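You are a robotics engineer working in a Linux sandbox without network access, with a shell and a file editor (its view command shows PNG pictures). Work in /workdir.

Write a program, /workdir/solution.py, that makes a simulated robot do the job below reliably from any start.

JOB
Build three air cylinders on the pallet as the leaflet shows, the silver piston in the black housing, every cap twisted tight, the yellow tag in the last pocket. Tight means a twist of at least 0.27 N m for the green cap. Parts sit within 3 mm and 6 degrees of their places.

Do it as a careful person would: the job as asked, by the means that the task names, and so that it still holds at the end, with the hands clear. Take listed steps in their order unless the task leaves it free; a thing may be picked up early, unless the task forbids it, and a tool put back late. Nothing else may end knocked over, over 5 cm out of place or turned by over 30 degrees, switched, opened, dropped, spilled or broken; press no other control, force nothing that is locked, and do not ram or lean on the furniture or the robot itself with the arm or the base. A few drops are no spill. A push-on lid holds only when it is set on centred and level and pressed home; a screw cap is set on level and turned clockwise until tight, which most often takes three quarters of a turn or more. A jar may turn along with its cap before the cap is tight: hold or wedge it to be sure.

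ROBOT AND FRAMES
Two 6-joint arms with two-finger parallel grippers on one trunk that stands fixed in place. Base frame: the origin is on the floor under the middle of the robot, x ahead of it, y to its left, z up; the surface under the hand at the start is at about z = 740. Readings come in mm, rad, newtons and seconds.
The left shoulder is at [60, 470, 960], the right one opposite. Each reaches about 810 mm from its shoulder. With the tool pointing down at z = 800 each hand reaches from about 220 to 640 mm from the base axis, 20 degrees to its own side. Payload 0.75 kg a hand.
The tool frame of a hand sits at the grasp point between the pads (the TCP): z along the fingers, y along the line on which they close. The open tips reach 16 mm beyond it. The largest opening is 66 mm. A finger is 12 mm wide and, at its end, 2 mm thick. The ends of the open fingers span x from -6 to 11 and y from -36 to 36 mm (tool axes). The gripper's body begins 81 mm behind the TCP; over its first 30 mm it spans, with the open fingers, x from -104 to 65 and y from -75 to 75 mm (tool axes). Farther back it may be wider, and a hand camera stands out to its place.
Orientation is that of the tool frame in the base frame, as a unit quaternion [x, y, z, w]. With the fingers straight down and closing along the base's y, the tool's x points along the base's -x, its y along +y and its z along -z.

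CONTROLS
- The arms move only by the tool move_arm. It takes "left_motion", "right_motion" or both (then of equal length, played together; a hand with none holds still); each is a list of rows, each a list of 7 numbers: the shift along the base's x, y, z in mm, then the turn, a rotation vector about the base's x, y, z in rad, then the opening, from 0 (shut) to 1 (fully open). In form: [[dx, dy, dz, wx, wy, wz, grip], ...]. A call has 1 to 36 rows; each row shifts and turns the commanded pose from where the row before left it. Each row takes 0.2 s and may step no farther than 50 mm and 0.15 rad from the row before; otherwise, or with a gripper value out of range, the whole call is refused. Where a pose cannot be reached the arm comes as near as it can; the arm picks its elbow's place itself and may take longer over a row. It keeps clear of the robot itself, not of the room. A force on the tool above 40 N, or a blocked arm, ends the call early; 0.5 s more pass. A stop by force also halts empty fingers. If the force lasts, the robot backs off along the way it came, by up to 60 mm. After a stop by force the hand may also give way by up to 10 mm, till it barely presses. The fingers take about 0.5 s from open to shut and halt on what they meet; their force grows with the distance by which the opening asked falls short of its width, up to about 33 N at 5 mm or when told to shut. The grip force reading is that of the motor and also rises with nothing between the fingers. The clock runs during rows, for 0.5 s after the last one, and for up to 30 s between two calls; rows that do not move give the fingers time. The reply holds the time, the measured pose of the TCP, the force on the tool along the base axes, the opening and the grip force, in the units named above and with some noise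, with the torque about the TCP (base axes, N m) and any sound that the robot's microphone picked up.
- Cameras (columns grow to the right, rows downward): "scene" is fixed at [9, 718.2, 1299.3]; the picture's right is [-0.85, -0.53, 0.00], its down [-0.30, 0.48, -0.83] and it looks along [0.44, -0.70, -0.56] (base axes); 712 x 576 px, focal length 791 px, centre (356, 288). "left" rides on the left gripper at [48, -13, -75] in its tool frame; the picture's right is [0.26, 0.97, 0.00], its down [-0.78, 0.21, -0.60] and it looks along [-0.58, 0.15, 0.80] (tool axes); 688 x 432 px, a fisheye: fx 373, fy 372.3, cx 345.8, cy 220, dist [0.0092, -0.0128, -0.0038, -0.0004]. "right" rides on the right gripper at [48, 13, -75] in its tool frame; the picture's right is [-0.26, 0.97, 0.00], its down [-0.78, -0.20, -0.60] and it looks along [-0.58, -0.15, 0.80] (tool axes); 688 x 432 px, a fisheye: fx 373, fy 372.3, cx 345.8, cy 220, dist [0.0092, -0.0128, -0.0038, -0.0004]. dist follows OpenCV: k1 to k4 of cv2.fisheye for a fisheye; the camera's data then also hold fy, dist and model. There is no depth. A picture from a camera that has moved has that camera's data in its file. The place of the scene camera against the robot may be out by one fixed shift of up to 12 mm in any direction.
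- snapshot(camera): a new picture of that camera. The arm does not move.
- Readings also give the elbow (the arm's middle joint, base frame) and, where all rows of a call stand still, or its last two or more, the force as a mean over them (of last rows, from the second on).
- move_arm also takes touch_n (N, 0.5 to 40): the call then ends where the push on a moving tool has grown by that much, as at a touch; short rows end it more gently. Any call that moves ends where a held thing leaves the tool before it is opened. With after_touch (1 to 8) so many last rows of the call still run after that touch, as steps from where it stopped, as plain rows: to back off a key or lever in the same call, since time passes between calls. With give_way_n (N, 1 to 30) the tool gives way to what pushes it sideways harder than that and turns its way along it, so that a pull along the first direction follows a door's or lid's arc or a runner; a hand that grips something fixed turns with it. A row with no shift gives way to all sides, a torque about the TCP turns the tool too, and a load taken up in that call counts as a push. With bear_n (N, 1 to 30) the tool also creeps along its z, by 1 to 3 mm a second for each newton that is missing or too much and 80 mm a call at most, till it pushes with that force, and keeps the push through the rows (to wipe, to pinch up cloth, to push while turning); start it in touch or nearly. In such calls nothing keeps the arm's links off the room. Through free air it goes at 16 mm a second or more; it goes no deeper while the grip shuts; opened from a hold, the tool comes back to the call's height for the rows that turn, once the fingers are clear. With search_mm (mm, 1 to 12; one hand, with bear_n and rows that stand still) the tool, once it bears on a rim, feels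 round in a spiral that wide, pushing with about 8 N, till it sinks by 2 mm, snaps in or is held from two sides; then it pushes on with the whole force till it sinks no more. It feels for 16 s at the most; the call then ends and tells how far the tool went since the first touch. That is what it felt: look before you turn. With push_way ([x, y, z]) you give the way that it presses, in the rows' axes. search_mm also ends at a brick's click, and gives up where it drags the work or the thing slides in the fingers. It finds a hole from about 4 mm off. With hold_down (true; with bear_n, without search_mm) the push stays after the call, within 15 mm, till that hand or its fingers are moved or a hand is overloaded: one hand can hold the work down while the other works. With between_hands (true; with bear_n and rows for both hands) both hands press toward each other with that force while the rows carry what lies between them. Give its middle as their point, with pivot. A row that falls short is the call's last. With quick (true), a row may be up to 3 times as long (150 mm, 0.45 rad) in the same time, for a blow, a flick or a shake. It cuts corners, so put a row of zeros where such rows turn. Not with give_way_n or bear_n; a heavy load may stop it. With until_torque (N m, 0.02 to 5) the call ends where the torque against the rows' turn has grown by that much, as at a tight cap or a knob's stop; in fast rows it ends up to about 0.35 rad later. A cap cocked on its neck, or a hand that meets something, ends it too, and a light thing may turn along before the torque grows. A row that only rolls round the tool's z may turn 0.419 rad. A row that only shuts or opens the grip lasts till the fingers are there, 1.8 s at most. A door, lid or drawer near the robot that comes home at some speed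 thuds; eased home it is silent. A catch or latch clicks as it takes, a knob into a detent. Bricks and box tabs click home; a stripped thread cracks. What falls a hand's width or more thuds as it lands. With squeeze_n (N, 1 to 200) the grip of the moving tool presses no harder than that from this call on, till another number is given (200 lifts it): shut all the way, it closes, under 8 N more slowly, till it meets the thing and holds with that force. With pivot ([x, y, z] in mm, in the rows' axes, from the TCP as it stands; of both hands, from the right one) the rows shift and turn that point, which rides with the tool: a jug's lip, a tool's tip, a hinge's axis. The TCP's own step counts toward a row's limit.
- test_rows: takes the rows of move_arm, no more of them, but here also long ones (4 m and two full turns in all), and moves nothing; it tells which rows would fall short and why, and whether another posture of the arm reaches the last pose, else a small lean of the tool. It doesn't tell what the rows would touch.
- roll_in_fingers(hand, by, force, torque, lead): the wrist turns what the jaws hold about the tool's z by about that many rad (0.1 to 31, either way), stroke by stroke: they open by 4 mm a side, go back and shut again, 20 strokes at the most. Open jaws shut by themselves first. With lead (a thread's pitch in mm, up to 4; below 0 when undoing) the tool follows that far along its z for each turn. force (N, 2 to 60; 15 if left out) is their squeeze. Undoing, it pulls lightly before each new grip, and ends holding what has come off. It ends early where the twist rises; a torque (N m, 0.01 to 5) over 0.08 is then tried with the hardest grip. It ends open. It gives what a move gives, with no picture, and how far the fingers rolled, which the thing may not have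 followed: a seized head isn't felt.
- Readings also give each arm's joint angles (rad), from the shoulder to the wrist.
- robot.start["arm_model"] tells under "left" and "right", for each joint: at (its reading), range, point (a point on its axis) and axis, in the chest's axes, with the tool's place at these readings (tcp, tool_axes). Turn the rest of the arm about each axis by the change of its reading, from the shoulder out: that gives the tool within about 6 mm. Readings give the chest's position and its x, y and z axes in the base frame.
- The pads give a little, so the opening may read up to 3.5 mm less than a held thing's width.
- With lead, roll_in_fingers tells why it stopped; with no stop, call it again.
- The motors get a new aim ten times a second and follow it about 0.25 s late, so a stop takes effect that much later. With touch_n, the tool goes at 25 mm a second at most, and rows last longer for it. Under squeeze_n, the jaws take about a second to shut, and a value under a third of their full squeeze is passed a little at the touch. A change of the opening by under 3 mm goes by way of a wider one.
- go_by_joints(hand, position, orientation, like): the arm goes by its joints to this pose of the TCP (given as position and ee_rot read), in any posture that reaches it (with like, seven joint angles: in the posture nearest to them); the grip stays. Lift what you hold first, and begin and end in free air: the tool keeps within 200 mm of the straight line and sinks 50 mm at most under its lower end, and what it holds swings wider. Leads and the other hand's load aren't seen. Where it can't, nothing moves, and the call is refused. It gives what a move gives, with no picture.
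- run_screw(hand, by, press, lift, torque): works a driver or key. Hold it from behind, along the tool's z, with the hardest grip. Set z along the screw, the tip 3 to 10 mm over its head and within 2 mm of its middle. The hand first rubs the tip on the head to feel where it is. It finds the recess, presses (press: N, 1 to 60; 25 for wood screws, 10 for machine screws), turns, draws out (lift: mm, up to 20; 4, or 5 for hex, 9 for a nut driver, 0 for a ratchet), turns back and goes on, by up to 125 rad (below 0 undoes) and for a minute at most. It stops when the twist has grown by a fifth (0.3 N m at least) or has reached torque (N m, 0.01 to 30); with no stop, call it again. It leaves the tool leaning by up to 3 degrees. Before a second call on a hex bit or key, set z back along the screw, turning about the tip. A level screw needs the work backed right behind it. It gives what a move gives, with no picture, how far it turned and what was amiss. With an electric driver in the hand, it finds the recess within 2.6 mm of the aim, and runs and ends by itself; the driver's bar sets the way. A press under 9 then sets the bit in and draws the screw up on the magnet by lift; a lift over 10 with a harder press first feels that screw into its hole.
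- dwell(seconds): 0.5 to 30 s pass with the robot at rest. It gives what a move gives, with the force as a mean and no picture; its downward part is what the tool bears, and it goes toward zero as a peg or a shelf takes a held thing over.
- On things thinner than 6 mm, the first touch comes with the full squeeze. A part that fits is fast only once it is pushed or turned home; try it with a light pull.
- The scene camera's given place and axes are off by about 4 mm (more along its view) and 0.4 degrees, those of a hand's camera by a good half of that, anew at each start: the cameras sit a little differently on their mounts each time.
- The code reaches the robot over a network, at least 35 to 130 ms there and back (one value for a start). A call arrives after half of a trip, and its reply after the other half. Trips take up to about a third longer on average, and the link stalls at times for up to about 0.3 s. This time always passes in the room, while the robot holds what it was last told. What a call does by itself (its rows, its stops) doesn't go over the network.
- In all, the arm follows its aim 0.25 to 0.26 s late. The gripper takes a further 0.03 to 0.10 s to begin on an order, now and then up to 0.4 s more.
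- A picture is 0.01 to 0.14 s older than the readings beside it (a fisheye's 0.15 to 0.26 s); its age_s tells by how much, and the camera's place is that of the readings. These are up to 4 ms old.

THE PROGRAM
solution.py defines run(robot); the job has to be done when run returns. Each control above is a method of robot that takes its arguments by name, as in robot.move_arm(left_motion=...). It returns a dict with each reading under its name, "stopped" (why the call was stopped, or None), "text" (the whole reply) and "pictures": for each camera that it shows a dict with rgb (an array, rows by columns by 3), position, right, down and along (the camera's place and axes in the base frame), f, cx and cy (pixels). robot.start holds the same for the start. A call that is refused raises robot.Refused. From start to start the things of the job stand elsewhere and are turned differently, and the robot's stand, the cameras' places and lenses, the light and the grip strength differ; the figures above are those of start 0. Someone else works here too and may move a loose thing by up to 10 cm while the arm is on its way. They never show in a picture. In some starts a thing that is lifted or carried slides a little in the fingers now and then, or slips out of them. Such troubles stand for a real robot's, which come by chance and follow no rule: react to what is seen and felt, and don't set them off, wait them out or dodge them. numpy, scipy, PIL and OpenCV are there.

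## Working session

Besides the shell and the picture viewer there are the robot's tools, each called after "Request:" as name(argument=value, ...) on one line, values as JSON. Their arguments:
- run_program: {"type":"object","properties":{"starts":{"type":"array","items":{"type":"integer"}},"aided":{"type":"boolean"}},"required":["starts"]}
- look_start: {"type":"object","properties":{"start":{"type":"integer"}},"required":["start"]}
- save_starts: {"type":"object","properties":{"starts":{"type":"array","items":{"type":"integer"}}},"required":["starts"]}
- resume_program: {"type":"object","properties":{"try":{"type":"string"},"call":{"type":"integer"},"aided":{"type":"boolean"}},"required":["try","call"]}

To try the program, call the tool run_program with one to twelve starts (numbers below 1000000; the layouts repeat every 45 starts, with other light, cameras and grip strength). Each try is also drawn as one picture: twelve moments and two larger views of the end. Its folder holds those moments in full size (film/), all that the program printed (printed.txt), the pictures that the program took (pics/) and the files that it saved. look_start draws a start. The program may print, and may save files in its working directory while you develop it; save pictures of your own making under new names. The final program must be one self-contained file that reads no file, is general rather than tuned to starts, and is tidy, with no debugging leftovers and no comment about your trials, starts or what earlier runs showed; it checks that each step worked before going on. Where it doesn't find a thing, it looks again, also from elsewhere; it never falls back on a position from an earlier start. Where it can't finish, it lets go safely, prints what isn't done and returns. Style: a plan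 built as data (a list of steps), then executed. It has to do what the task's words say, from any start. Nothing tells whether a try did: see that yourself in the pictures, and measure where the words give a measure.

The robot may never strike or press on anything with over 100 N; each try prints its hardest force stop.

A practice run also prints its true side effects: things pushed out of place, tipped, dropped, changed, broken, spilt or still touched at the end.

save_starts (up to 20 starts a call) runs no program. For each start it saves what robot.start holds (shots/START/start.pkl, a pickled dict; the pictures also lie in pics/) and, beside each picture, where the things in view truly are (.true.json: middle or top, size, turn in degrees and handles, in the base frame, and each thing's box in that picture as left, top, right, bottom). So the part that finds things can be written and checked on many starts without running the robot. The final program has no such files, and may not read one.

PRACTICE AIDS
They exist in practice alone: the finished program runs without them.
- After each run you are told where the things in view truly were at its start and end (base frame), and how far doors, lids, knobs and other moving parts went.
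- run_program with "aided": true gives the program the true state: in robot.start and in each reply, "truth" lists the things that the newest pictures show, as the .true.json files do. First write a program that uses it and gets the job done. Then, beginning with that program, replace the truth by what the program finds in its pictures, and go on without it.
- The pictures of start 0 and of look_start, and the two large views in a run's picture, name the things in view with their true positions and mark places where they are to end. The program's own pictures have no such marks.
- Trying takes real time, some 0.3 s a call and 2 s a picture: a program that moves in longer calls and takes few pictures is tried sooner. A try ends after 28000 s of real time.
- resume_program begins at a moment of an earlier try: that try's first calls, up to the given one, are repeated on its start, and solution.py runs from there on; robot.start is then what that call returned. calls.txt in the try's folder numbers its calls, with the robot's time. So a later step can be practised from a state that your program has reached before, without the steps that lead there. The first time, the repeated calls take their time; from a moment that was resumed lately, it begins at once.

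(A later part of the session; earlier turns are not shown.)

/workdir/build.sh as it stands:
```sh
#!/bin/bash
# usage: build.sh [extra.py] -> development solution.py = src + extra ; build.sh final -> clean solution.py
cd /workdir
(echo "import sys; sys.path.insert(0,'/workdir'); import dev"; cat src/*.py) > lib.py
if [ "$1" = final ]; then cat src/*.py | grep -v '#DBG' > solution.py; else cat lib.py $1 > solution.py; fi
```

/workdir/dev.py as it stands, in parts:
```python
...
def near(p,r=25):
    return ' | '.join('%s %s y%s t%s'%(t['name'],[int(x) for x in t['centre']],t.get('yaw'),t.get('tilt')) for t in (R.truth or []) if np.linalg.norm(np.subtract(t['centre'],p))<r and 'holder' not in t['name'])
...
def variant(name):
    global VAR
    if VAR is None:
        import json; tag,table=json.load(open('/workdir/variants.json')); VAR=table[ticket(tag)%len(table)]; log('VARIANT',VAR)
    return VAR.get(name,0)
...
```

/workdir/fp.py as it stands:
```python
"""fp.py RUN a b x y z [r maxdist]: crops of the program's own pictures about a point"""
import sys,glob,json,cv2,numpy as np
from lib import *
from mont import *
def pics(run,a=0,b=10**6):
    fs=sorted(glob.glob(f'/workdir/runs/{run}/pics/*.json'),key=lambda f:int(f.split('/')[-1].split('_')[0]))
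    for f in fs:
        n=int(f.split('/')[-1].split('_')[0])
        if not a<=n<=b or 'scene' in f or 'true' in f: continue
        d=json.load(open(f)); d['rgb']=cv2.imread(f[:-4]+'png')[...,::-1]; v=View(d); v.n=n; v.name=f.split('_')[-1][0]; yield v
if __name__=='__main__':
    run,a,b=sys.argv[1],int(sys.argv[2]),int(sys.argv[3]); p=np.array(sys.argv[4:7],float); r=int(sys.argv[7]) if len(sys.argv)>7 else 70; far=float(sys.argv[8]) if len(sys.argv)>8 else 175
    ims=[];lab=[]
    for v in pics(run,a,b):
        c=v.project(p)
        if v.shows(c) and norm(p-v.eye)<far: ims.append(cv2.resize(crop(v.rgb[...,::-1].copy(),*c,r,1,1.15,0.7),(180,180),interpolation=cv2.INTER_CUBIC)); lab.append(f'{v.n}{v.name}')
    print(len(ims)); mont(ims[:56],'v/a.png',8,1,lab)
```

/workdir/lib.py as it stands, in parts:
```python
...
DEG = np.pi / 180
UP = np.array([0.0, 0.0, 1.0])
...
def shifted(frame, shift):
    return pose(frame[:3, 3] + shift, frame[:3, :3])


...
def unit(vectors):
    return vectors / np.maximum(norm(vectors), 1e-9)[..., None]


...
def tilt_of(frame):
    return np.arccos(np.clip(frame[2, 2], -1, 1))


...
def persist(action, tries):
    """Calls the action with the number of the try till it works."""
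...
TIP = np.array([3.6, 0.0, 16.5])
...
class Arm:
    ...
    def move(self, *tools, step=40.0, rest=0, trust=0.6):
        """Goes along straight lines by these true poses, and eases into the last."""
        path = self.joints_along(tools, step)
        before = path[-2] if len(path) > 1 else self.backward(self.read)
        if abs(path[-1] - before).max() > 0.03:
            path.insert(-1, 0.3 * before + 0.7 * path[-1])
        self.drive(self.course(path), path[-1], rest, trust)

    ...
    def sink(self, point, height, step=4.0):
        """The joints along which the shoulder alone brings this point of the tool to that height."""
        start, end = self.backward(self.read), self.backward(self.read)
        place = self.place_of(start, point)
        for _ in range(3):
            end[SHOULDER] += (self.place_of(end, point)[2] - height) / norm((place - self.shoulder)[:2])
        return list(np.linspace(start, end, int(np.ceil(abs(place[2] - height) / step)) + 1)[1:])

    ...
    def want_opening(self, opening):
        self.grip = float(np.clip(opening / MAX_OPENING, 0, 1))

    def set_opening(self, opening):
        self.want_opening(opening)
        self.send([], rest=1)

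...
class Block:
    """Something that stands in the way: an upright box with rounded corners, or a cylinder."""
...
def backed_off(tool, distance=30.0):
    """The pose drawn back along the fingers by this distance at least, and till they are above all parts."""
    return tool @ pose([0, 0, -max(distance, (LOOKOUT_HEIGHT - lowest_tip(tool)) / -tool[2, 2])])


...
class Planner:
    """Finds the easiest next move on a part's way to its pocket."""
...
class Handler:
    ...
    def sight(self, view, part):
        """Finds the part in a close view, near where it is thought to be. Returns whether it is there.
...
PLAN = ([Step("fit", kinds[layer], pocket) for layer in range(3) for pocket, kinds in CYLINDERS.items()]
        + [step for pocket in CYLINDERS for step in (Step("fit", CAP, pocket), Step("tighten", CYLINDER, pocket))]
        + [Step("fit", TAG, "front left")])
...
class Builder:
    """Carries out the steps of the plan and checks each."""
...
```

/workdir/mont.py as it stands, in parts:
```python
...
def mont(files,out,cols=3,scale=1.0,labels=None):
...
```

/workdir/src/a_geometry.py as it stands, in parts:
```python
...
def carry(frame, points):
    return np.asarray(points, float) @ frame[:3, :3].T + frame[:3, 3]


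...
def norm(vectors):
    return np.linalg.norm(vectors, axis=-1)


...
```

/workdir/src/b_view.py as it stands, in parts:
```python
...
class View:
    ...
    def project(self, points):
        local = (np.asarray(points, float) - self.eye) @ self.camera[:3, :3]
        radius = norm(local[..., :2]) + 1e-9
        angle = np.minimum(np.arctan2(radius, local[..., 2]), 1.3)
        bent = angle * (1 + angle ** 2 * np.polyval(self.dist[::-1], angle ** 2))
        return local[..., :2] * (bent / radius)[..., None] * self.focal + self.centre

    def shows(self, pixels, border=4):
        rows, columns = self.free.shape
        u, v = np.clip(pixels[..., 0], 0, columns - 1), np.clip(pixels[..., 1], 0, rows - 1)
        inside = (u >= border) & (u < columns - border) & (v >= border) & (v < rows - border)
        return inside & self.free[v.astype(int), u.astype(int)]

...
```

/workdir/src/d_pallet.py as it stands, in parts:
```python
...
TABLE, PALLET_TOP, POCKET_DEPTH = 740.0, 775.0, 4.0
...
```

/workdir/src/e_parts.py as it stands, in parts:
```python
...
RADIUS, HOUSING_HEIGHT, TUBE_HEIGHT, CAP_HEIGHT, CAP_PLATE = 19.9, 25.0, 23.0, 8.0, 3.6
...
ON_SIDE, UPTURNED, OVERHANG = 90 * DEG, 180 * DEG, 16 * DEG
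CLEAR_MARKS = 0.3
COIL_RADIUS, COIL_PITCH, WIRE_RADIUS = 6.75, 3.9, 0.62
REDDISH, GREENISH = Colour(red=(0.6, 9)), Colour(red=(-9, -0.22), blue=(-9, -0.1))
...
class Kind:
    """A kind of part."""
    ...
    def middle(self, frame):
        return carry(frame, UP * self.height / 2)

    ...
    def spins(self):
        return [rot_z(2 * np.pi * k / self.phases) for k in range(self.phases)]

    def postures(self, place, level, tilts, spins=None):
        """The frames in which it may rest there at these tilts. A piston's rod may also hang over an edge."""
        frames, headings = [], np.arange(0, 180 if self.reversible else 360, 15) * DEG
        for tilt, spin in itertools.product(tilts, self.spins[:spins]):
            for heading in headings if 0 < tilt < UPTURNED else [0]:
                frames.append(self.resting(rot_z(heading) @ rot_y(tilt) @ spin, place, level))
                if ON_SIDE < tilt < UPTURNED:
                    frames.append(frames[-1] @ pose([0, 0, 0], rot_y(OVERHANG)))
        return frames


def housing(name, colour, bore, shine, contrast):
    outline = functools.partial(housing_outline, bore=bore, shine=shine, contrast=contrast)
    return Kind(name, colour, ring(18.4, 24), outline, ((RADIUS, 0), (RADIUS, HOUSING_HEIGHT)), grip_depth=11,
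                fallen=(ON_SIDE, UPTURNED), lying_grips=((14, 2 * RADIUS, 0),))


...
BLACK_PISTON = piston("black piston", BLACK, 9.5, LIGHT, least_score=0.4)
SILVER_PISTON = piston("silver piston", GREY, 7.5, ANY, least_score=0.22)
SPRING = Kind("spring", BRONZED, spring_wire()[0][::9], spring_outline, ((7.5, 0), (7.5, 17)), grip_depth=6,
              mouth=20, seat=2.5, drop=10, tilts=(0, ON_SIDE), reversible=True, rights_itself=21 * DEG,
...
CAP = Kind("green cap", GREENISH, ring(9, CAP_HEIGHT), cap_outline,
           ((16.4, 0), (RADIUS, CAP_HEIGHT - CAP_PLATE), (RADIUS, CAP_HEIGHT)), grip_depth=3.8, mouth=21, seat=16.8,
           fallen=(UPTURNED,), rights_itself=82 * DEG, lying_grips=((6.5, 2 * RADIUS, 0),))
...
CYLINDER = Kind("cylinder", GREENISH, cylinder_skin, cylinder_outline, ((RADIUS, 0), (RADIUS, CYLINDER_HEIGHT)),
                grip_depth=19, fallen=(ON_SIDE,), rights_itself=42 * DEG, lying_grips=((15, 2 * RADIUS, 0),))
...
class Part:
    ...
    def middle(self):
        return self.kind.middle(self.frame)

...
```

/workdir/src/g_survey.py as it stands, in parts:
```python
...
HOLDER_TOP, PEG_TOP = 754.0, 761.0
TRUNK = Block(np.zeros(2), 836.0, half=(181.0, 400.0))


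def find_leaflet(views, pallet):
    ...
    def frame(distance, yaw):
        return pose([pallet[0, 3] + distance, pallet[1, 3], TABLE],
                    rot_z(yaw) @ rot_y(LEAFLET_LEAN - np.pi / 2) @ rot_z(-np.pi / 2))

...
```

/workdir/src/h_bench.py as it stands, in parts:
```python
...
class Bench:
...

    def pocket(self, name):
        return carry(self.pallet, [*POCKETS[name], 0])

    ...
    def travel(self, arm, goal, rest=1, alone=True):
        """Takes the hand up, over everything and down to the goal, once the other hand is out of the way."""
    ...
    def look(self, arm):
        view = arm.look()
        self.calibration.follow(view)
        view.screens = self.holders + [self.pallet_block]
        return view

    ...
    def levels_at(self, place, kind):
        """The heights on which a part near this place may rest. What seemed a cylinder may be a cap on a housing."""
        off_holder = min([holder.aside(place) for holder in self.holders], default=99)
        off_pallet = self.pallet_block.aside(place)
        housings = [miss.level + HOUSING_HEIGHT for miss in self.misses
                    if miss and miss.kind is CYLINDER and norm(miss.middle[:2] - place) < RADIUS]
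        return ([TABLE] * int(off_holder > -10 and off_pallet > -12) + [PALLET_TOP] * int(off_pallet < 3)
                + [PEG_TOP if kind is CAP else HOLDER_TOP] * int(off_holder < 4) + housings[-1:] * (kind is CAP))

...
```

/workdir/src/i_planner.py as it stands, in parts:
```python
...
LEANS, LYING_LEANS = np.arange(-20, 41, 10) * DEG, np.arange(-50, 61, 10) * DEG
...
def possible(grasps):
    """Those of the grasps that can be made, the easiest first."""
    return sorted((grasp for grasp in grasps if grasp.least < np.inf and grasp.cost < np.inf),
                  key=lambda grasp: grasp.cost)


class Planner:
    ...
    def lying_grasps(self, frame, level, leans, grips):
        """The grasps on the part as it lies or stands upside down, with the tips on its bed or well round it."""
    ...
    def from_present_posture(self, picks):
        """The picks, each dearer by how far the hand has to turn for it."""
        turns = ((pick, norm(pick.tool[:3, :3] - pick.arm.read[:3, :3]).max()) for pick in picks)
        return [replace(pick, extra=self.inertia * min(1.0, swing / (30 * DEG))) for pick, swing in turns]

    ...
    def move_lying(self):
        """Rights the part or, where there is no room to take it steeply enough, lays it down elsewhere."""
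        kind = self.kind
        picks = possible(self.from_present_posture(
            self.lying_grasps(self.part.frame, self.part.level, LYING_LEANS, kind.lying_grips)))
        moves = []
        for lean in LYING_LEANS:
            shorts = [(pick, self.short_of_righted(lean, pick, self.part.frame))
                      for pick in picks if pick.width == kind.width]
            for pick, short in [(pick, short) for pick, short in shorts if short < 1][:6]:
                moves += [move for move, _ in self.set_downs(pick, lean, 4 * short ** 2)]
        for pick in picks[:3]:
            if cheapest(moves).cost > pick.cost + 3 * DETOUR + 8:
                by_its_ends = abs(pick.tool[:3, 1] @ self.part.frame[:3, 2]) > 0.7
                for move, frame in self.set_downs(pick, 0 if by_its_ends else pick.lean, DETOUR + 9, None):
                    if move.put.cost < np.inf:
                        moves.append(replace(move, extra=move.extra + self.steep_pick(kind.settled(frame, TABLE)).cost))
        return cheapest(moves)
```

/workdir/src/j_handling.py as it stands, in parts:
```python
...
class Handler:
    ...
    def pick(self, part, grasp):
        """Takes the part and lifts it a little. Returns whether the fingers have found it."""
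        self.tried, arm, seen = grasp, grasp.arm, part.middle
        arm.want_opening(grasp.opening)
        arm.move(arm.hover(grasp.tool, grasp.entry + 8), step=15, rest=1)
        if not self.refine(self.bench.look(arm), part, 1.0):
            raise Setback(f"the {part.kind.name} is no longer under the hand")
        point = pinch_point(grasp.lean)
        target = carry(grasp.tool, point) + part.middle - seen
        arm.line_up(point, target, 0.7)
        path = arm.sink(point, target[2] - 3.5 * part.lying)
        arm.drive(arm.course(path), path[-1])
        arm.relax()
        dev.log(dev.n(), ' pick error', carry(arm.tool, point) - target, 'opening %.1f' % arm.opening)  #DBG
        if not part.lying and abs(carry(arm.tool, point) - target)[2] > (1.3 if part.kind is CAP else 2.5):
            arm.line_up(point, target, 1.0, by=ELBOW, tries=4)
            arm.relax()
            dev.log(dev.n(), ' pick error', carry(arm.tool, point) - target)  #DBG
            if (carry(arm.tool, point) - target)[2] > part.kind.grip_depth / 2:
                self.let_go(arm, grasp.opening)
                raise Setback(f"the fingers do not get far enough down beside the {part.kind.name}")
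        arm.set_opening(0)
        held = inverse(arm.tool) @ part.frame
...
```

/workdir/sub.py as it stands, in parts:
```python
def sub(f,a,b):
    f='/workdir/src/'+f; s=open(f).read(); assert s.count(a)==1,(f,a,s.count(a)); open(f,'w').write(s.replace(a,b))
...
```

```bash
cd /workdir && cat sub.py e.py exp47.py t37.py mont.py | head -150; cat src/b_view.py | sed -n 1,232p
```

```text
def sub(f,a,b):
    f='/workdir/src/'+f; s=open(f).read(); assert s.count(a)==1,(f,a,s.count(a)); open(f,'w').write(s.replace(a,b))
def between(f,a,b,new):
    """replaces from the start of a up to the start of b"""
    f='/workdir/src/'+f; s=open(f).read(); assert s.count(a)==1,(f,a,s.count(a)); i=s.index(a); j=s.index(b,i+1) if b else len(s); open(f,'w').write(s[:i]+new+s[j:])
from sub import *
sub('e_parts.py','''def locate_capped(view, frame, reach, lowest=0):''','''def locate_capped(view, frame, reach):''')
sub('e_parts.py','''reach, 2.0, 0.08, np.arange(lowest, PROUD + 1, 2))''','''reach, 2.0, 0.08, (0, PROUD / 2, PROUD))''')
sub('k_twist.py','''        fit = locate_capped(view, self.hold.frame, 8, lowest=-14)
        if fit.share < 0.4:
''','''        fits = [locate_capped(view, shifted(self.hold.frame, -slide * UP), 8) for slide in (0, 6, 12)]
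        fit = max(fits, key=lambda fit: fit.share + 0.05 * (fit is fits[0]))
        if fit.share < 0.5:
''')

_init = Builder.__init__
def _short(self, robot):
    _init(self, robot); self.left = self.left[:6]
Builder.__init__ = _short
from fp import *
import pickle,types,copy
run='046_start1005'
def mounts(run):
    s=pickle.load(open('shots/0/start.pkl','rb')); out={}
    for name in('left','right'):
        arm=Arm(types.SimpleNamespace(start=s),name); nominal=arm.mount
        V=[v for v in pics(run,1,24) if v.name==name[0]][:5]
        view=copy.copy(V[0]); view.camera=nominal; view.colour=np.max([v.colour for v in V],0)
        fit=fit_outline([view],lambda e:finger_outline(66.1),np.eye(4),spread(3,3,3,.003,.003,.003),(30,20,12,7,4,3),faint=0.12)
        out[name[0]]=nominal,inverse(fit.frame)@nominal,arm; print(name,fit.share,fit.frame[:3,3])
    return out
if __name__=='__main__':
    M=mounts(run)
    for v in pics(run,640,915):
        nominal,mount,arm=M[v.name]; read=v.camera@inverse(nominal); v.camera=read@mount; tip=carry(read,TIP)
        s,f=best_frame([v],CAP,[pose(tip+UP*(h-8)) for h in range(-50,24,2)],16)
        fit=refit(v,CAP,f,1,2,0.08,(6,4,3,2.5)); top=carry(fit.frame,8*UP)
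        print(v.n,v.name,'tip',tip,'lean %.0f'%(heading_and_lean(read)[1]/DEG),'%.2f %.2f'%(s,fit.share),'top',top,'rel',top-tip,'tilt %.0f'%(tilt_of(fit.frame)/DEG))
    V=[v for v in pics(run,741,920)][:24]
    mont([v.rgb[...,::-1] for v in V],'v/a.png',4,0.5,[f'{v.n}{v.name}' for v in V])
import sys,cv2,numpy as np
def mont(files,out,cols=3,scale=1.0,labels=None):
    ims=[]
    for i,f in enumerate(files):
        im=cv2.imread(f) if isinstance(f,str) else f.copy()
        if scale!=1: im=cv2.resize(im,None,fx=scale,fy=scale,interpolation=cv2.INTER_AREA if scale<1 else cv2.INTER_CUBIC)
        if labels: cv2.putText(im,str(labels[i]),(5,18),0,0.6,(0,255,255),2)
        ims.append(im)
    h=max(i.shape[0] for i in ims); w=max(i.shape[1] for i in ims)
    rows=(len(ims)+cols-1)//cols
    M=np.zeros((rows*h,cols*w,3),np.uint8)
    for i,im in enumerate(ims):
        M[i//cols*h:i//cols*h+im.shape[0],i%cols*w:i%cols*w+im.shape[1]]=im
    cv2.imwrite(out,M)
def crop(f,cx,cy,r,k=5,gain=1.0,gamma=1.0):
    im=cv2.imread(f) if isinstance(f,str) else f
    im=cv2.copyMakeBorder(im,r,r,r,r,cv2.BORDER_CONSTANT)[int(cy):int(cy)+2*r,int(cx):int(cx)+2*r]
    im=cv2.resize(im,None,fx=k,fy=k,interpolation=cv2.INTER_CUBIC)
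    return np.clip(255*(im/255*gain)**gamma,0,255).astype(np.uint8)


# ---------------------------------------------------------------------------- pictures

class View:
    """A hand's fisheye picture with the pose of its camera, and the pixels that the fingers leave free."""

    def __init__(self, picture):
        rgb = np.asarray(picture["rgb"], np.float32)
        self.rgb = np.asarray(picture["rgb"])  #DBG
        axes = np.array([picture["right"], picture["down"], picture["along"]], float).T
        self.camera = pose(picture["position"], Rotation.from_matrix(axes).as_matrix())
        self.focal = np.array([picture["f"], picture["fy"]])
        self.centre = np.array([picture["cx"], picture["cy"]])
        self.dist = picture["dist"]
        self.free = np.ones(rgb.shape[:2], bool)
        self.screens = []  # blocks that hide what is behind them
        smooth = cv2.GaussianBlur(rgb, (0, 0), 0.7)
        self.colour = smooth / np.percentile(smooth.mean(2), 75)

    @property
    def eye(self):
        return self.camera[:3, 3]

    def slopes(self):
        """The change of colour from column to column and from row to row, against the brightness there."""
        brightness = norm(self.colour)[..., None] + 0.2
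        return [np.float32(np.gradient(self.colour, axis=axis) / brightness) for axis in (1, 0)]

    def project(self, points):
        local = (np.asarray(points, float) - self.eye) @ self.camera[:3, :3]
        radius = norm(local[..., :2]) + 1e-9
        angle = np.minimum(np.arctan2(radius, local[..., 2]), 1.3)
        bent = angle * (1 + angle ** 2 * np.polyval(self.dist[::-1], angle ** 2))
        return local[..., :2] * (bent / radius)[..., None] * self.focal + self.centre

    def shows(self, pixels, border=4):
        rows, columns = self.free.shape
        u, v = np.clip(pixels[..., 0], 0, columns - 1), np.clip(pixels[..., 1], 0, rows - 1)
        inside = (u >= border) & (u < columns - border) & (v >= border) & (v < rows - border)
        return inside & self.free[v.astype(int), u.astype(int)]

    def sees(self, points):
        seen, rays = self.shows(self.project(points)), points - self.eye
        for block in self.screens:
            level = self.eye + rays * ((block.top - self.eye[2]) / np.minimum(rays[:, 2:], -1e-3))
            seen &= (points[:, 2] > block.top - 2) | (block.aside(level) > 0)
        return seen

    def hide(self, corners, margin=0):
        """Marks the pixels behind the convex body with these corners as hidden."""
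        share = np.linspace(0, 1, 7)[:, None, None, None]
        points = (corners[:, None] * share + corners[None] * (1 - share)).reshape(-1, 3)
        hull = cv2.convexHull(np.round(self.project(points)).astype(np.int32))
        hidden = np.zeros(self.free.shape, np.uint8)
        cv2.fillConvexPoly(hidden, hull, 1)
        cv2.polylines(hidden, [hull], True, 1, 2 * margin + 1)
        self.free = self.free & (hidden == 0)

    def drift(self, point, shifts):
        """By how many pixels things near the point move with each of the shifts."""
        return (self.project(point + shifts) - self.project(point))[:, None]

    def pixels_per_mm(self, point):
        return self.focal[0] / norm(point - self.eye)


def sample(image, pixels):
    """The image's values at these pixels, interpolated."""
    flat = pixels.reshape(-1, 2).astype(np.float32)
    grid = np.pad(flat, ((0, -len(flat) % 1000), (0, 0))).reshape(-1, 1000, 2)
    values = cv2.remap(image, grid, None, cv2.INTER_LINEAR, borderMode=cv2.BORDER_REPLICATE)
    return values.reshape(-1, *image.shape[2:])[:len(flat)].reshape(pixels.shape[:-1] + image.shape[2:])


# An outline is an array of edge points. Each has its place, its direction along the edge, a direction
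# across the edge and the change of colour that way, which is zero where it may be any.

GRAIN, TINT_GRAIN = 0.035, 0.01  # the change of light, and of tint, from pixel to pixel on a plain surface
ANY, LIGHT = np.zeros(3), unit(np.ones(3))
RED, GREEN = unit(np.array([1, -0.5, -0.5])), unit(np.array([-0.5, 1, -0.5]))
YELLOW, BRONZE = unit(np.array([0.5, 0.5, -1])), unit(np.array([1, 0, -1.0]))


def circle(radius, height, change, centre=(0, 0), count=48):
    """A level circle, with this change of colour from its inside to its outside."""
    angle = np.linspace(0, 2 * np.pi, count, endpoint=False)
    outward = np.stack([np.cos(angle), np.sin(angle), 0 * angle], 1)
    return np.stack([radius * outward + [*centre, height], np.cross(UP, outward), outward,
                     np.tile(change, (count, 1))], 1)


def line(start, end, across, change, count):
    start, end = np.array(start, float), np.array(end, float)
    places = start + np.linspace(0.1, 0.9, count)[:, None] * (end - start)
    return np.stack([places, *(np.tile(row, (count, 1)) for row in (unit(end - start), across, change))], 1)


def drum(eye, radius, low, high, change, count=48):
    """The silhouette of an upright cylinder as it is seen from the eye."""
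    pieces = []
    for height, way in ((low, -1), (high, 1)):
        rim = circle(radius, height, change, count=count)
        wall_shows = rim[:, 2] @ eye > radius
        rim[:, 2, 2] = way
        pieces.append(rim[wall_shows != (way * (eye[2] - height) > 0)])
    if norm(eye[:2]) > 1.5 * radius:
        for side in (1, -1):
            outward = rot_z(np.arctan2(eye[1], eye[0]) + side * np.arccos(radius / norm(eye[:2])))[:, 0]
            pieces.append(line(radius * outward + low * UP, radius * outward + high * UP, outward, change,
                               int(1 + (high - low) * count / radius / 12)))
    return np.concatenate(pieces)


def crosses(eye, outline, radius, low, high):
    """Which of the outline's lines of sight run through this upright cylinder, before or behind their point."""
    rays = outline[:, 0] - eye
    ends = np.sort((np.array([low, high]) - eye[2]) / (rays[:, 2:] + 1e-9), 1)
    nearest = np.clip(-(rays[:, :2] @ eye[:2]) / (norm(rays[:, :2]) ** 2 + 1e-9), ends[:, 0], ends[:, 1])
    return norm(eye[:2] + nearest[:, None] * rays[:, :2]) < radius


def projected_outline(view, outline, frame):
    """Places, pixels, pixel normals and changes of colour of the outline's points that the view shows."""
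    places = carry(frame, outline[:, 0])
    pixels = view.project(places)
    along = view.project(places + 0.1 * outline[:, 1] @ frame[:3, :3].T) - pixels
    across = view.project(places + 0.1 * outline[:, 2] @ frame[:3, :3].T) - pixels
    normals = unit(along[:, ::-1] * [1, -1])
    normals *= np.sign(np.sum(normals * across, 1))[:, None]
    shown = view.sees(places)
    return places[shown], pixels[shown], normals[shown], outline[shown, 3]


def edge_strength(slope, changes):
    return np.where(changes.any(-1), np.sum(slope * changes, -1), norm(slope))


def nearest_edges(view, pixels, normals, changes, reach):
    """Offset along each normal, and contrast, of the best edge within reach pixels."""
    steps = np.arange(-np.ceil(reach) - 1, np.ceil(reach) + 1.1, 0.5)
    lanes = pixels[:, None] + normals[:, None] * steps[:, None]
    aside = normals[:, None, ::-1] * [1, -1]
    profile = sum(sample(view.colour, lanes + k * aside) for k in (-1, 0, 1)) / 3
    slope = edge_strength(profile[:, 2:] - profile[:, :-2], changes[:, None])
    before, at, after, steps = slope[:, :-2], slope[:, 1:-1], slope[:, 2:], steps[2:-2]
    peaks = np.where((at >= before) & (at >= after), at, 0) / (norm(profile[:, 2:-2]) + 0.2)
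    peaks *= view.shows(lanes[:, 2:-2], 1)
    best = np.argmax(np.sqrt(np.maximum(peaks, 0)) * (1 - 0.4 * (steps / reach) ** 2), 1)
    before, at, after, contrast = (a[np.arange(len(best)), best] for a in (before, at, after, peaks))
    return steps[best] + 0.25 * (before - after) / np.minimum(before - 2 * at + after, -1e-6), contrast


@dataclass
class Fit:
    frame: np.ndarray
    covariance: np.ndarray
    matched: int = 0
    shown: int = 0

    @property
    def share(self):
        return self.matched / max(self.shown, 1)


def spread(*deviations):
    return np.diag(np.square(deviations, dtype=float))


def fit_outline(views, outline_at, expected, covariance, reaches, start=None, faint=0.015, noise=0.8):
    """The pose near the expected one at which the outline lies on the edges of the views.

    outline_at gives the outline as it is seen from a point of the thing's own frame.
    """
    fit = Fit(expected if start is None else start, covariance)
    prior = np.linalg.inv(covariance)
    for reach in reaches:
        slopes, misses, shown = [np.zeros((0, 6))], [np.zeros(0)], 0
        for view in views:
            outline = outline_at(carry(inverse(fit.frame), view.eye))
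            places, pixels, normals, changes = projected_outline(view, outline, fit.frame)
            if len(places):
                offset, strength = nearest_edges(view, pixels, normals, changes, reach)
                slope = np.stack([np.sum((view.project(places + 0.01 * axis) - pixels) * normals, 1)
                                  for axis in np.eye(3)], 1) / 0.01
                slopes.append(np.c_[slope, np.cross(places - fit.frame[:3, 3], slope)][strength > faint])
                misses.append(offset[strength > faint])
                shown += len(places)
        slopes, misses = np.concatenate(slopes), np.concatenate(misses)
        step, so_far = np.zeros(6), twist_between(expected, fit.frame)
        for width in np.array([3, 2, 1.4, 1, 1]) * max(0.5, reach / 6):
            weights = 1 / (1 + ((misses - slopes @ step) / width) ** 2) ** 2 / (noise * max(1, reach / 3)) ** 2
            information = (slopes.T * weights) @ slopes + prior
            step = np.linalg.solve(information, (slopes.T * weights) @ misses - prior @ so_far)
        matched = int(np.sum(abs(misses - slopes @ step) < 0.8))
        fit = Fit(nudged(fit.frame, step), np.linalg.inv(information), matched, shown)
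    return fit


def outline_scores(view, outline_at, frame, shifts):
    """For each shift of the frame, how well the view's edges run along the outline (1 at best, 0 by chance).

    Edges that all run one way count for little. Also gives the share of the outline that the view shows.
    """
    outline = outline_at(carry(inverse(frame), view.eye))
    _, pixels, normals, changes = projected_outline(view, outline, frame)
    if not len(pixels):
        return np.zeros(len(shifts)), 0.0
    pixels = np.float32(pixels) + np.float32(view.drift(frame[:3, 3], shifts))
    known, (u, v) = changes.any(1), np.float32(normals.T)
    changes = np.float32(np.where(known[:, None], changes, LIGHT))
    by_u, by_v = (np.einsum("spc,pc->sp", sample(image, pixels), changes) for image in view.slopes)
    across, along = by_u * u + by_v * v, by_u * v - by_v * u
    grain = np.float32(np.maximum(GRAIN * abs(changes @ LIGHT), TINT_GRAIN))
    scores = np.where(known, across * abs(across), across ** 2 - along ** 2) / (across ** 2 + along ** 2 + grain ** 2)
    uu, vv, uv = (scores @ weights / len(u) for weights in (u * u, v * v, u * v))
    return 2 * np.sqrt(np.maximum(uu * vv - uv ** 2, 0)) * (uu + vv > 0), len(u) / len(outline)


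@dataclass(frozen=True)
class Colour:
    """Ranges of the logs of red and of blue over green, and of the brightness against the table's."""
    red: tuple = (-9, 9)
    blue: tuple = (-9, 9)
    light: tuple = (0, 9)

    def covers(self, colours):
        tints = np.log((colours + 0.02) / (colours[..., 1:2] + 0.02))
        values = np.stack([tints[..., 0], tints[..., 2], colours.mean(-1)], -1)
        low, high = np.transpose([self.red, self.blue, self.light])
        return np.all((values > low) & (values < high), -1)
```

```bash
cd /workdir && for r in 040_start34 043_start34 044_start34 045_start34 037_start0 045_start0; do echo "== $r"; grep -n -B1 -A9 -E "sight black piston.* (1[12][0-9]|10[5-9]) " runs/$r/log.txt | grep -E "plan|sight|refine|pick error|shut|SETBACK|set down" | cut -c1-200 | head -12; done
```

```text
== 040_start34
99-168 plan black piston 18.3 right [-90. -40. 150.  60.] [249.  -6. 740.]
100: sight black piston 0.68 [ 536.74 -226.73  744.07] [-0.81 -0.34  0.  ] 124 black piston [533, -226, 744] y160.0 t124
101-  refine 46 50 [-0.25  0.06 -0.    0.58  0.05 -0.55] [ 536.41 -226.6   743.97]
102-  refine 35 40 [ 0.21 -0.36 -0.01  0.91  0.01 -0.21] [ 536.58 -226.87  743.83]
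103-176  pick error [ 0.51  0.18 -0.38] opening 28.6
104-177  shut 6.8 [17.19  0.17 19.  ]
106-183  set down [-0.94  0.72 -0.4 ] tilt 26 [ -8.9 -10.7  10.2]
107-188 plan black piston 1.0 right [ -0.   0. 150.   0.] None
108- sight black piston 0.74 [251.54  -8.05 750.5 ] [-2.44  0.81  0.  ] 0 black piston [247, -7, 750] y95.0 t0
109-  refine 28 28 [ 0.52  0.26  0.02 -0.   -0.    0.  ] [252.06  -7.79 750.52]
== 043_start34
89-150 plan black piston 18.3 right [-90. -40. 150.  60.] [249.  -6. 740.]
90: sight black piston 0.66 [ 537.16 -226.34  744.07] [ 0.   -0.34  0.  ] 124 black piston [533, -226, 744] y160.0 t124
91-  refine 43 50 [-0.38 -0.14 -0.01  0.82 -0.    0.05] [ 536.78 -226.4   743.94]
92-  refine 34 40 [ 0.09 -0.27 -0.01  0.81  0.08 -0.76] [ 536.75 -226.58  743.8 ]
93-160  pick error [-0.57 -0.18 -0.15] opening 28.8
94-161  shut 6.8 [17.27  0.1  19.34]
96-167  set down [-0.17  0.74 -0.29] tilt 23 [-7.2 -8.   8.7]
97-172 plan black piston 1.0 right [-0.  0. -0.  0.] None
98- sight black piston 0.75 [249.14  -6.82 750.5 ] [-4.06  1.62  0.  ] 0 black piston [245, -5, 750] y122.0 t0
99-  refine 29 29 [ 0.28  0.28  0.02  0.   -0.    0.  ] [249.42  -6.54 750.52]
== 044_start34
89-144 plan black piston 18.3 right [-90. -40. 150.  60.] [249.  -6. 740.]
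90: sight black piston 0.64 [ 537.57 -226.24  744.07] [0.   0.48 0.  ] 124 black piston [533, -226, 744] y160.0 t124
91-  refine 45 50 [-0.33 -0.23 -0.01  0.9  -0.02  0.16] [ 537.26 -226.37  743.92]
92-  refine 33 41 [ 0.4  -0.09 -0.    0.56  0.06 -0.51] [ 537.57 -226.4   743.84]
93-154  pick error [-0.27  0.61 -0.84] opening 29.2
94-155  shut 6.6 [16.97  0.07 18.53]
96-161  set down [-0.71  0.24  0.01] tilt 25 [-7.  -9.3  9. ]
97-166 plan black piston 1.0 right [ -0.   0. 120.   0.] None
98- sight black piston 0.75 [251.21  -7.86 750.5 ] [-2.44  0.81  0.  ] 0 black piston [246, -7, 750] y97.0 t0
99-  refine 28 28 [ 0.32  0.31  0.02  0.   -0.    0.  ] [251.53  -7.55 750.52]
== 045_start34
90-157 plan black piston 18.3 right [-90. -40. 150.  60.] [249.  -6. 740.]
91: sight black piston 0.65 [ 537.2  -227.63  744.07] [ 0.   -2.77  0.  ] 124 black piston [533, -226, 744] y160.0 t124
92-  refine 47 50 [-0.14  0.44 -0.01  0.51  0.01 -0.1 ] [ 537.04 -227.13  743.99]
93-  refine 35 42 [ 0.72 -0.23 -0.01  1.06  0.04 -0.42] [ 537.69 -227.25  743.82]
94-167  pick error [0.03 0.07 0.22] opening 28.9
95-168  shut 0.0 [16.71  0.09 22.05]
98-194 SETBACK no black piston could be taken where one had been seen
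100-194 plan black piston 22.3 right [-105.  -40.  150.   60.] [249.  -6. 740.]
101: sight black piston 0.66 [ 555.82 -227.59  744.07] [-0.48 -0.38  0.  ] 124 black piston [552, -225, 745] y-61.0 t123
102-  refine 45 50 [ 0.57  0.23  0.   -0.05  0.35 -3.01] [ 555.91 -227.24  744.09]
103-  refine 34 41 [ 0.08  0.46  0.01  0.73 -0.31  0.68] [ 556.12 -226.73  743.99]
104-202  pick error [ 1.   -0.33  1.5 ] opening 26.9
== 037_start0
== 045_start0
91-140 plan black piston 22.8 right [-90. -40.  90.  60.] [348.  -6. 740.]
92: sight black piston 0.62 [ 391.56 -129.05  744.07] [-0.81 -6.02  0.  ] 124 black piston [398, -125, 744] y-157.0 t124
93-  refine 41 50 [-0.46  0.31 -0.01 -0.69 -0.22  1.88] [ 391.41 -128.8   744.17]
94-  refine 30 40 [-0.01  1.12  0.01  0.8  -0.02  0.55] [ 391.49 -127.6   744.05]
95-148  pick error [-0.59  0.52 -2.52] opening 29.3
96-149  shut 0.2 [18.29 -0.35 20.61]
99-175 SETBACK no black piston could be taken where one had been seen
101-175 plan black piston 26.9 right [ 75.  50. -60. -50.] [222.  21. 740.]
102: sight black piston 0.65 [ 400.15 -135.29  744.07] [ -2.1  -11.76   0.  ] 124 black piston [409, -125, 745] y-7.0 t123
103-  refine 22 46 [-0.9  -0.65 -0.02 -0.56 -0.2   2.94] [ 399.7  -136.1   744.12]
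104-  refine 22 46 [-0.68  0.34 -0.01  0.85 -0.47  3.12] [ 399.54 -135.75  743.97]
105-183  pick error [-1.12  0.29 -1.11] opening 27.1
```

```bash
cd /workdir && cat > t48.py <<'E'
from fp import *
run='048_start1024'
V=[v for v in pics(run,183,228) if v.name=='r']
print([v.n for v in V])
mont([v.rgb[...,::-1] for v in V if v.n in(187,189,200,202,204,225)],'v/a.png',2,1,[v.n for v in V if v.n in(187,189,200,202,204,225)])
E
python t48.py
```

```text
[184, 187, 189, 201, 203, 205, 207, 209, 225, 227]
```

View /workdir/v/a.png

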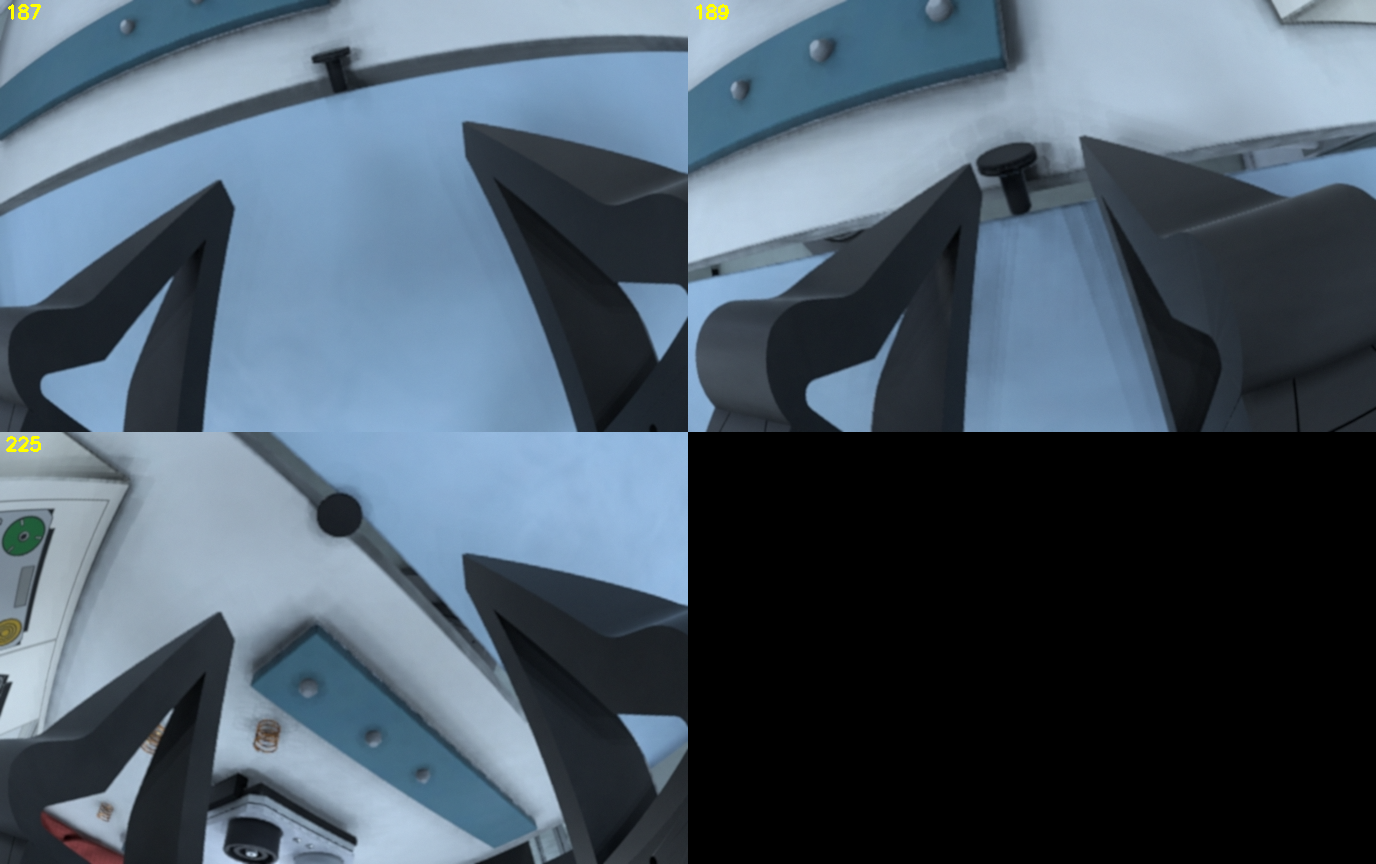

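```bash
cd /workdir && grep -n "TABLE" src/a_geometry.py src/d_pallet.py src/b_view.py | head; grep -n "\.lying\b" src/*.py; cat > e.py <<'E'
from sub import *
sub('e_parts.py','''CLEAR_MARKS = 0.3
''','''IN_GAP = TABLE - 18  # where the rod of a piston ends that hangs by its head in a gap of the table
CLEAR_MARKS = 0.3
''')
sub('e_parts.py','''        for tilt, spin in itertools.product(tilts, self.spins[:spins]):''','''        for tilt, spin in itertools.product([UPTURNED] if level == IN_GAP else tilts, self.spins[:spins]):''')
sub('e_parts.py','''    @property
    def believed(self):''','''    @property
    def overhangs(self):
        """Whether it reaches down past the edge of what bears it."""
        return carry(self.frame, self.kind.rims)[:, 2].min() < max(self.level, TABLE) - 2.5 and not self.upright

    @property
    def believed(self):''')
sub('b_view.py','''        seen, rays = self.shows(self.project(points)), points - self.eye
''','''        seen, rays = self.shows(self.project(points)) & (points[:, 2] > TABLE - 8), points - self.eye
''')
sub('h_bench.py','''        """The heights on which a part near this place may rest. What seemed a cylinder may be a cap on a housing."""
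''','''        """The heights on which a part near this place may rest.

        What was missed there as a cylinder may be a cap on a housing, and a piston may hang with its rod in a gap.
        """
''')
sub('h_bench.py','''        housings = [miss.level + HOUSING_HEIGHT for miss in self.misses
                    if miss and miss.kind is CYLINDER and norm(miss.middle[:2] - place) < RADIUS]
''','''        missed = [miss for miss in self.misses if miss and norm(miss.middle[:2] - place) < RADIUS]
        housings = [miss.level + HOUSING_HEIGHT for miss in missed if miss.kind is CYLINDER and kind is CAP]
        gaps = [IN_GAP for miss in missed if miss.kind is kind and kind in PISTONS and miss.level <= TABLE]
''')
sub('h_bench.py','''* int(off_holder < 4) + housings[-1:] * (kind is CAP))''','''* int(off_holder < 4) + housings[-1:] + gaps[:1])''')
sub('e_parts.py','''SPRING = Kind("spring"''','''PISTONS = BLACK_PISTON, SILVER_PISTON
SPRING = Kind("spring"''')
sub('i_planner.py','''        """Rights the part or, where there is no room to take it steeply enough, lays it down elsewhere."""
        kind = self.kind
        picks = possible(self.from_present_posture(
            self.lying_grasps(self.part.frame, self.part.level, LYING_LEANS, kind.lying_grips)))
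''','''        """Rights the part or, where there is no room to take it steeply enough, lays it down elsewhere.

        A piston whose rod hangs over an edge is taken by its head.
        """
        kind = self.kind
        grips = [grip for grip in kind.lying_grips if grip[1] == 2 * kind.radius or not self.part.overhangs]
        picks = possible(self.from_present_posture(
            self.lying_grasps(self.part.frame, self.part.level, LYING_LEANS, grips)))
''')
sub('i_planner.py','''for pick in picks if pick.width == kind.width]''','''for pick in picks if pick.width == kind.width or not self.part.lying]''')
sub('j_handling.py','''        path = arm.sink(point, target[2] - 3.5 * part.lying)
''','''        to_its_bed = part.lying or part.level == IN_GAP
        path = arm.sink(point, target[2] - 3.5 * to_its_bed)
''')
sub('j_handling.py','''        if not part.lying and abs(carry''','''        if not to_its_bed and abs(carry''')
E
python e.py; grep -n "sees(\|projected_outline(\|fit_outline(" src/*.py
```

```text
src/d_pallet.py:5:TABLE, PALLET_TOP, POCKET_DEPTH = 740.0, 775.0, 4.0
src/j_handling.py:142:        path = arm.sink(point, target[2] - 3.5 * part.lying)
src/j_handling.py:146:        if not part.lying and abs(carry(arm.tool, point) - target)[2] > (1.3 if part.kind is CAP else 2.5):
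src/b_view.py:44:    def sees(self, points):
src/b_view.py:124:def projected_outline(view, outline, frame):
src/b_view.py:132:    shown = view.sees(places)
src/b_view.py:171:def fit_outline(views, outline_at, expected, covariance, reaches, start=None, faint=0.015, noise=0.8):
src/b_view.py:182:            places, pixels, normals, changes = projected_outline(view, outline, fit.frame)
src/b_view.py:207:    _, pixels, normals, changes = projected_outline(view, outline, frame)
src/c_arm.py:266:        fit = fit_outline([view], lambda eye: finger_outline(view.opening), np.eye(4),
src/d_pallet.py:97:        fit = fit_outline([view], lambda eye: outline, self.pallet, doubt, reaches, start=start)
src/e_parts.py:233:    return fit_outline([view], kind.outline, frame, covariance, reaches)
src/e_parts.py:280:            pixels = view.project(skin[view.sees(skin)]) + view.drift(frame[:3, 3], shifts)
```

```bash
cd /workdir && cat > e.py <<'E'
from sub import *
sub('b_view.py',''' & (points[:, 2] > TABLE - 8), points''',''', points''')
sub('g_survey.py','''TRUNK = Block(np.zeros(2), 836.0, half=(181.0, 400.0))
''','''TRUNK = Block(np.zeros(2), 836.0, half=(181.0, 400.0))
UNDER_TABLE = Block(np.zeros(2), TABLE - 6, radius=2000.0)
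''')
sub('h_bench.py','''        view.screens = self.holders + [self.pallet_block]
        return view''','''        view.screens = self.screens
        return view''')
sub('h_bench.py','''            view.screens = self.holders + [self.pallet_block]
''','''            view.screens = self.screens
''')
sub('h_bench.py','''    def pocket(self, name):''','''    @property
    def screens(self):
        return [*self.holders, self.pallet_block, UNDER_TABLE]

    def pocket(self, name):''')
E
python e.py
cat > exp49.py <<'E'


def _work(self):
    bench = self.bench
    persist(bench.survey, 3)
    self.left = [PLAN[0], PLAN[3]]
    part = next(p for p in bench.loose if p.kind is BLACK_PISTON and p.lying and p.overhangs)
    dev.log('OVERHANG', part.middle, tilt_of(part.frame) / DEG)
    other = [p for p in bench.loose if p.kind is BLACK_PISTON and p is not part]
    choose = Builder.choose
    def only(self, kind, pocket):
        if kind is not BLACK_PISTON:
            return choose(self, kind, pocket)
        parts = [p for p in bench.loose if p.kind is kind and all(norm(p.middle - o.middle) > 20 for o in other)]
        return Planner(bench, parts[0], pocket) if parts else None
    Builder.choose = only
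    if dev.variant('hang'):
        pl = Planner(bench, part, 'back left')
        picks = possible(pl.lying_grasps(part.frame, TABLE, np.array([-20, 20]) * DEG, BLACK_PISTON.lying_grips[1:2]))
        pick = next(g for g in picks if g.tool[:3, 2] @ part.frame[:3, 2] < 0.4)
        arm = pick.arm
        arm.want_opening(66); bench.travel(arm, backed_off(pick.tool)); self.handler.sight(bench.look(arm), part)
        way = unit(part.frame[:3, 2] * [1, 1, 0]); at = part.frame[:3, 3].copy(); at[2] = TABLE + 6
        tool = shifted(pick.tool, at - carry(pick.tool, TIP))
        arm.set_opening(3)
        arm.move(shifted(tool, -18 * way + 25 * UP), shifted(tool, -18 * way), step=8)
        arm.move(shifted(tool, dev.variant('hang') * way), step=1.5, trust=0)
        arm.move(shifted(arm.tool, 60 * UP), step=10); arm.set_opening(66); bench.look(arm)
        dev.log('PUSHED', dev.near(part.middle, 60))
    bench.survey = lambda attempt: None
    _old(self)
_old = Builder.work
Builder.work = _work
E
echo '["r49",[{},{},{"hang":6},{"hang":6}]]' > variants.json; ./build.sh exp49.py; python -c "import solution"
```

```text
(no output)
```

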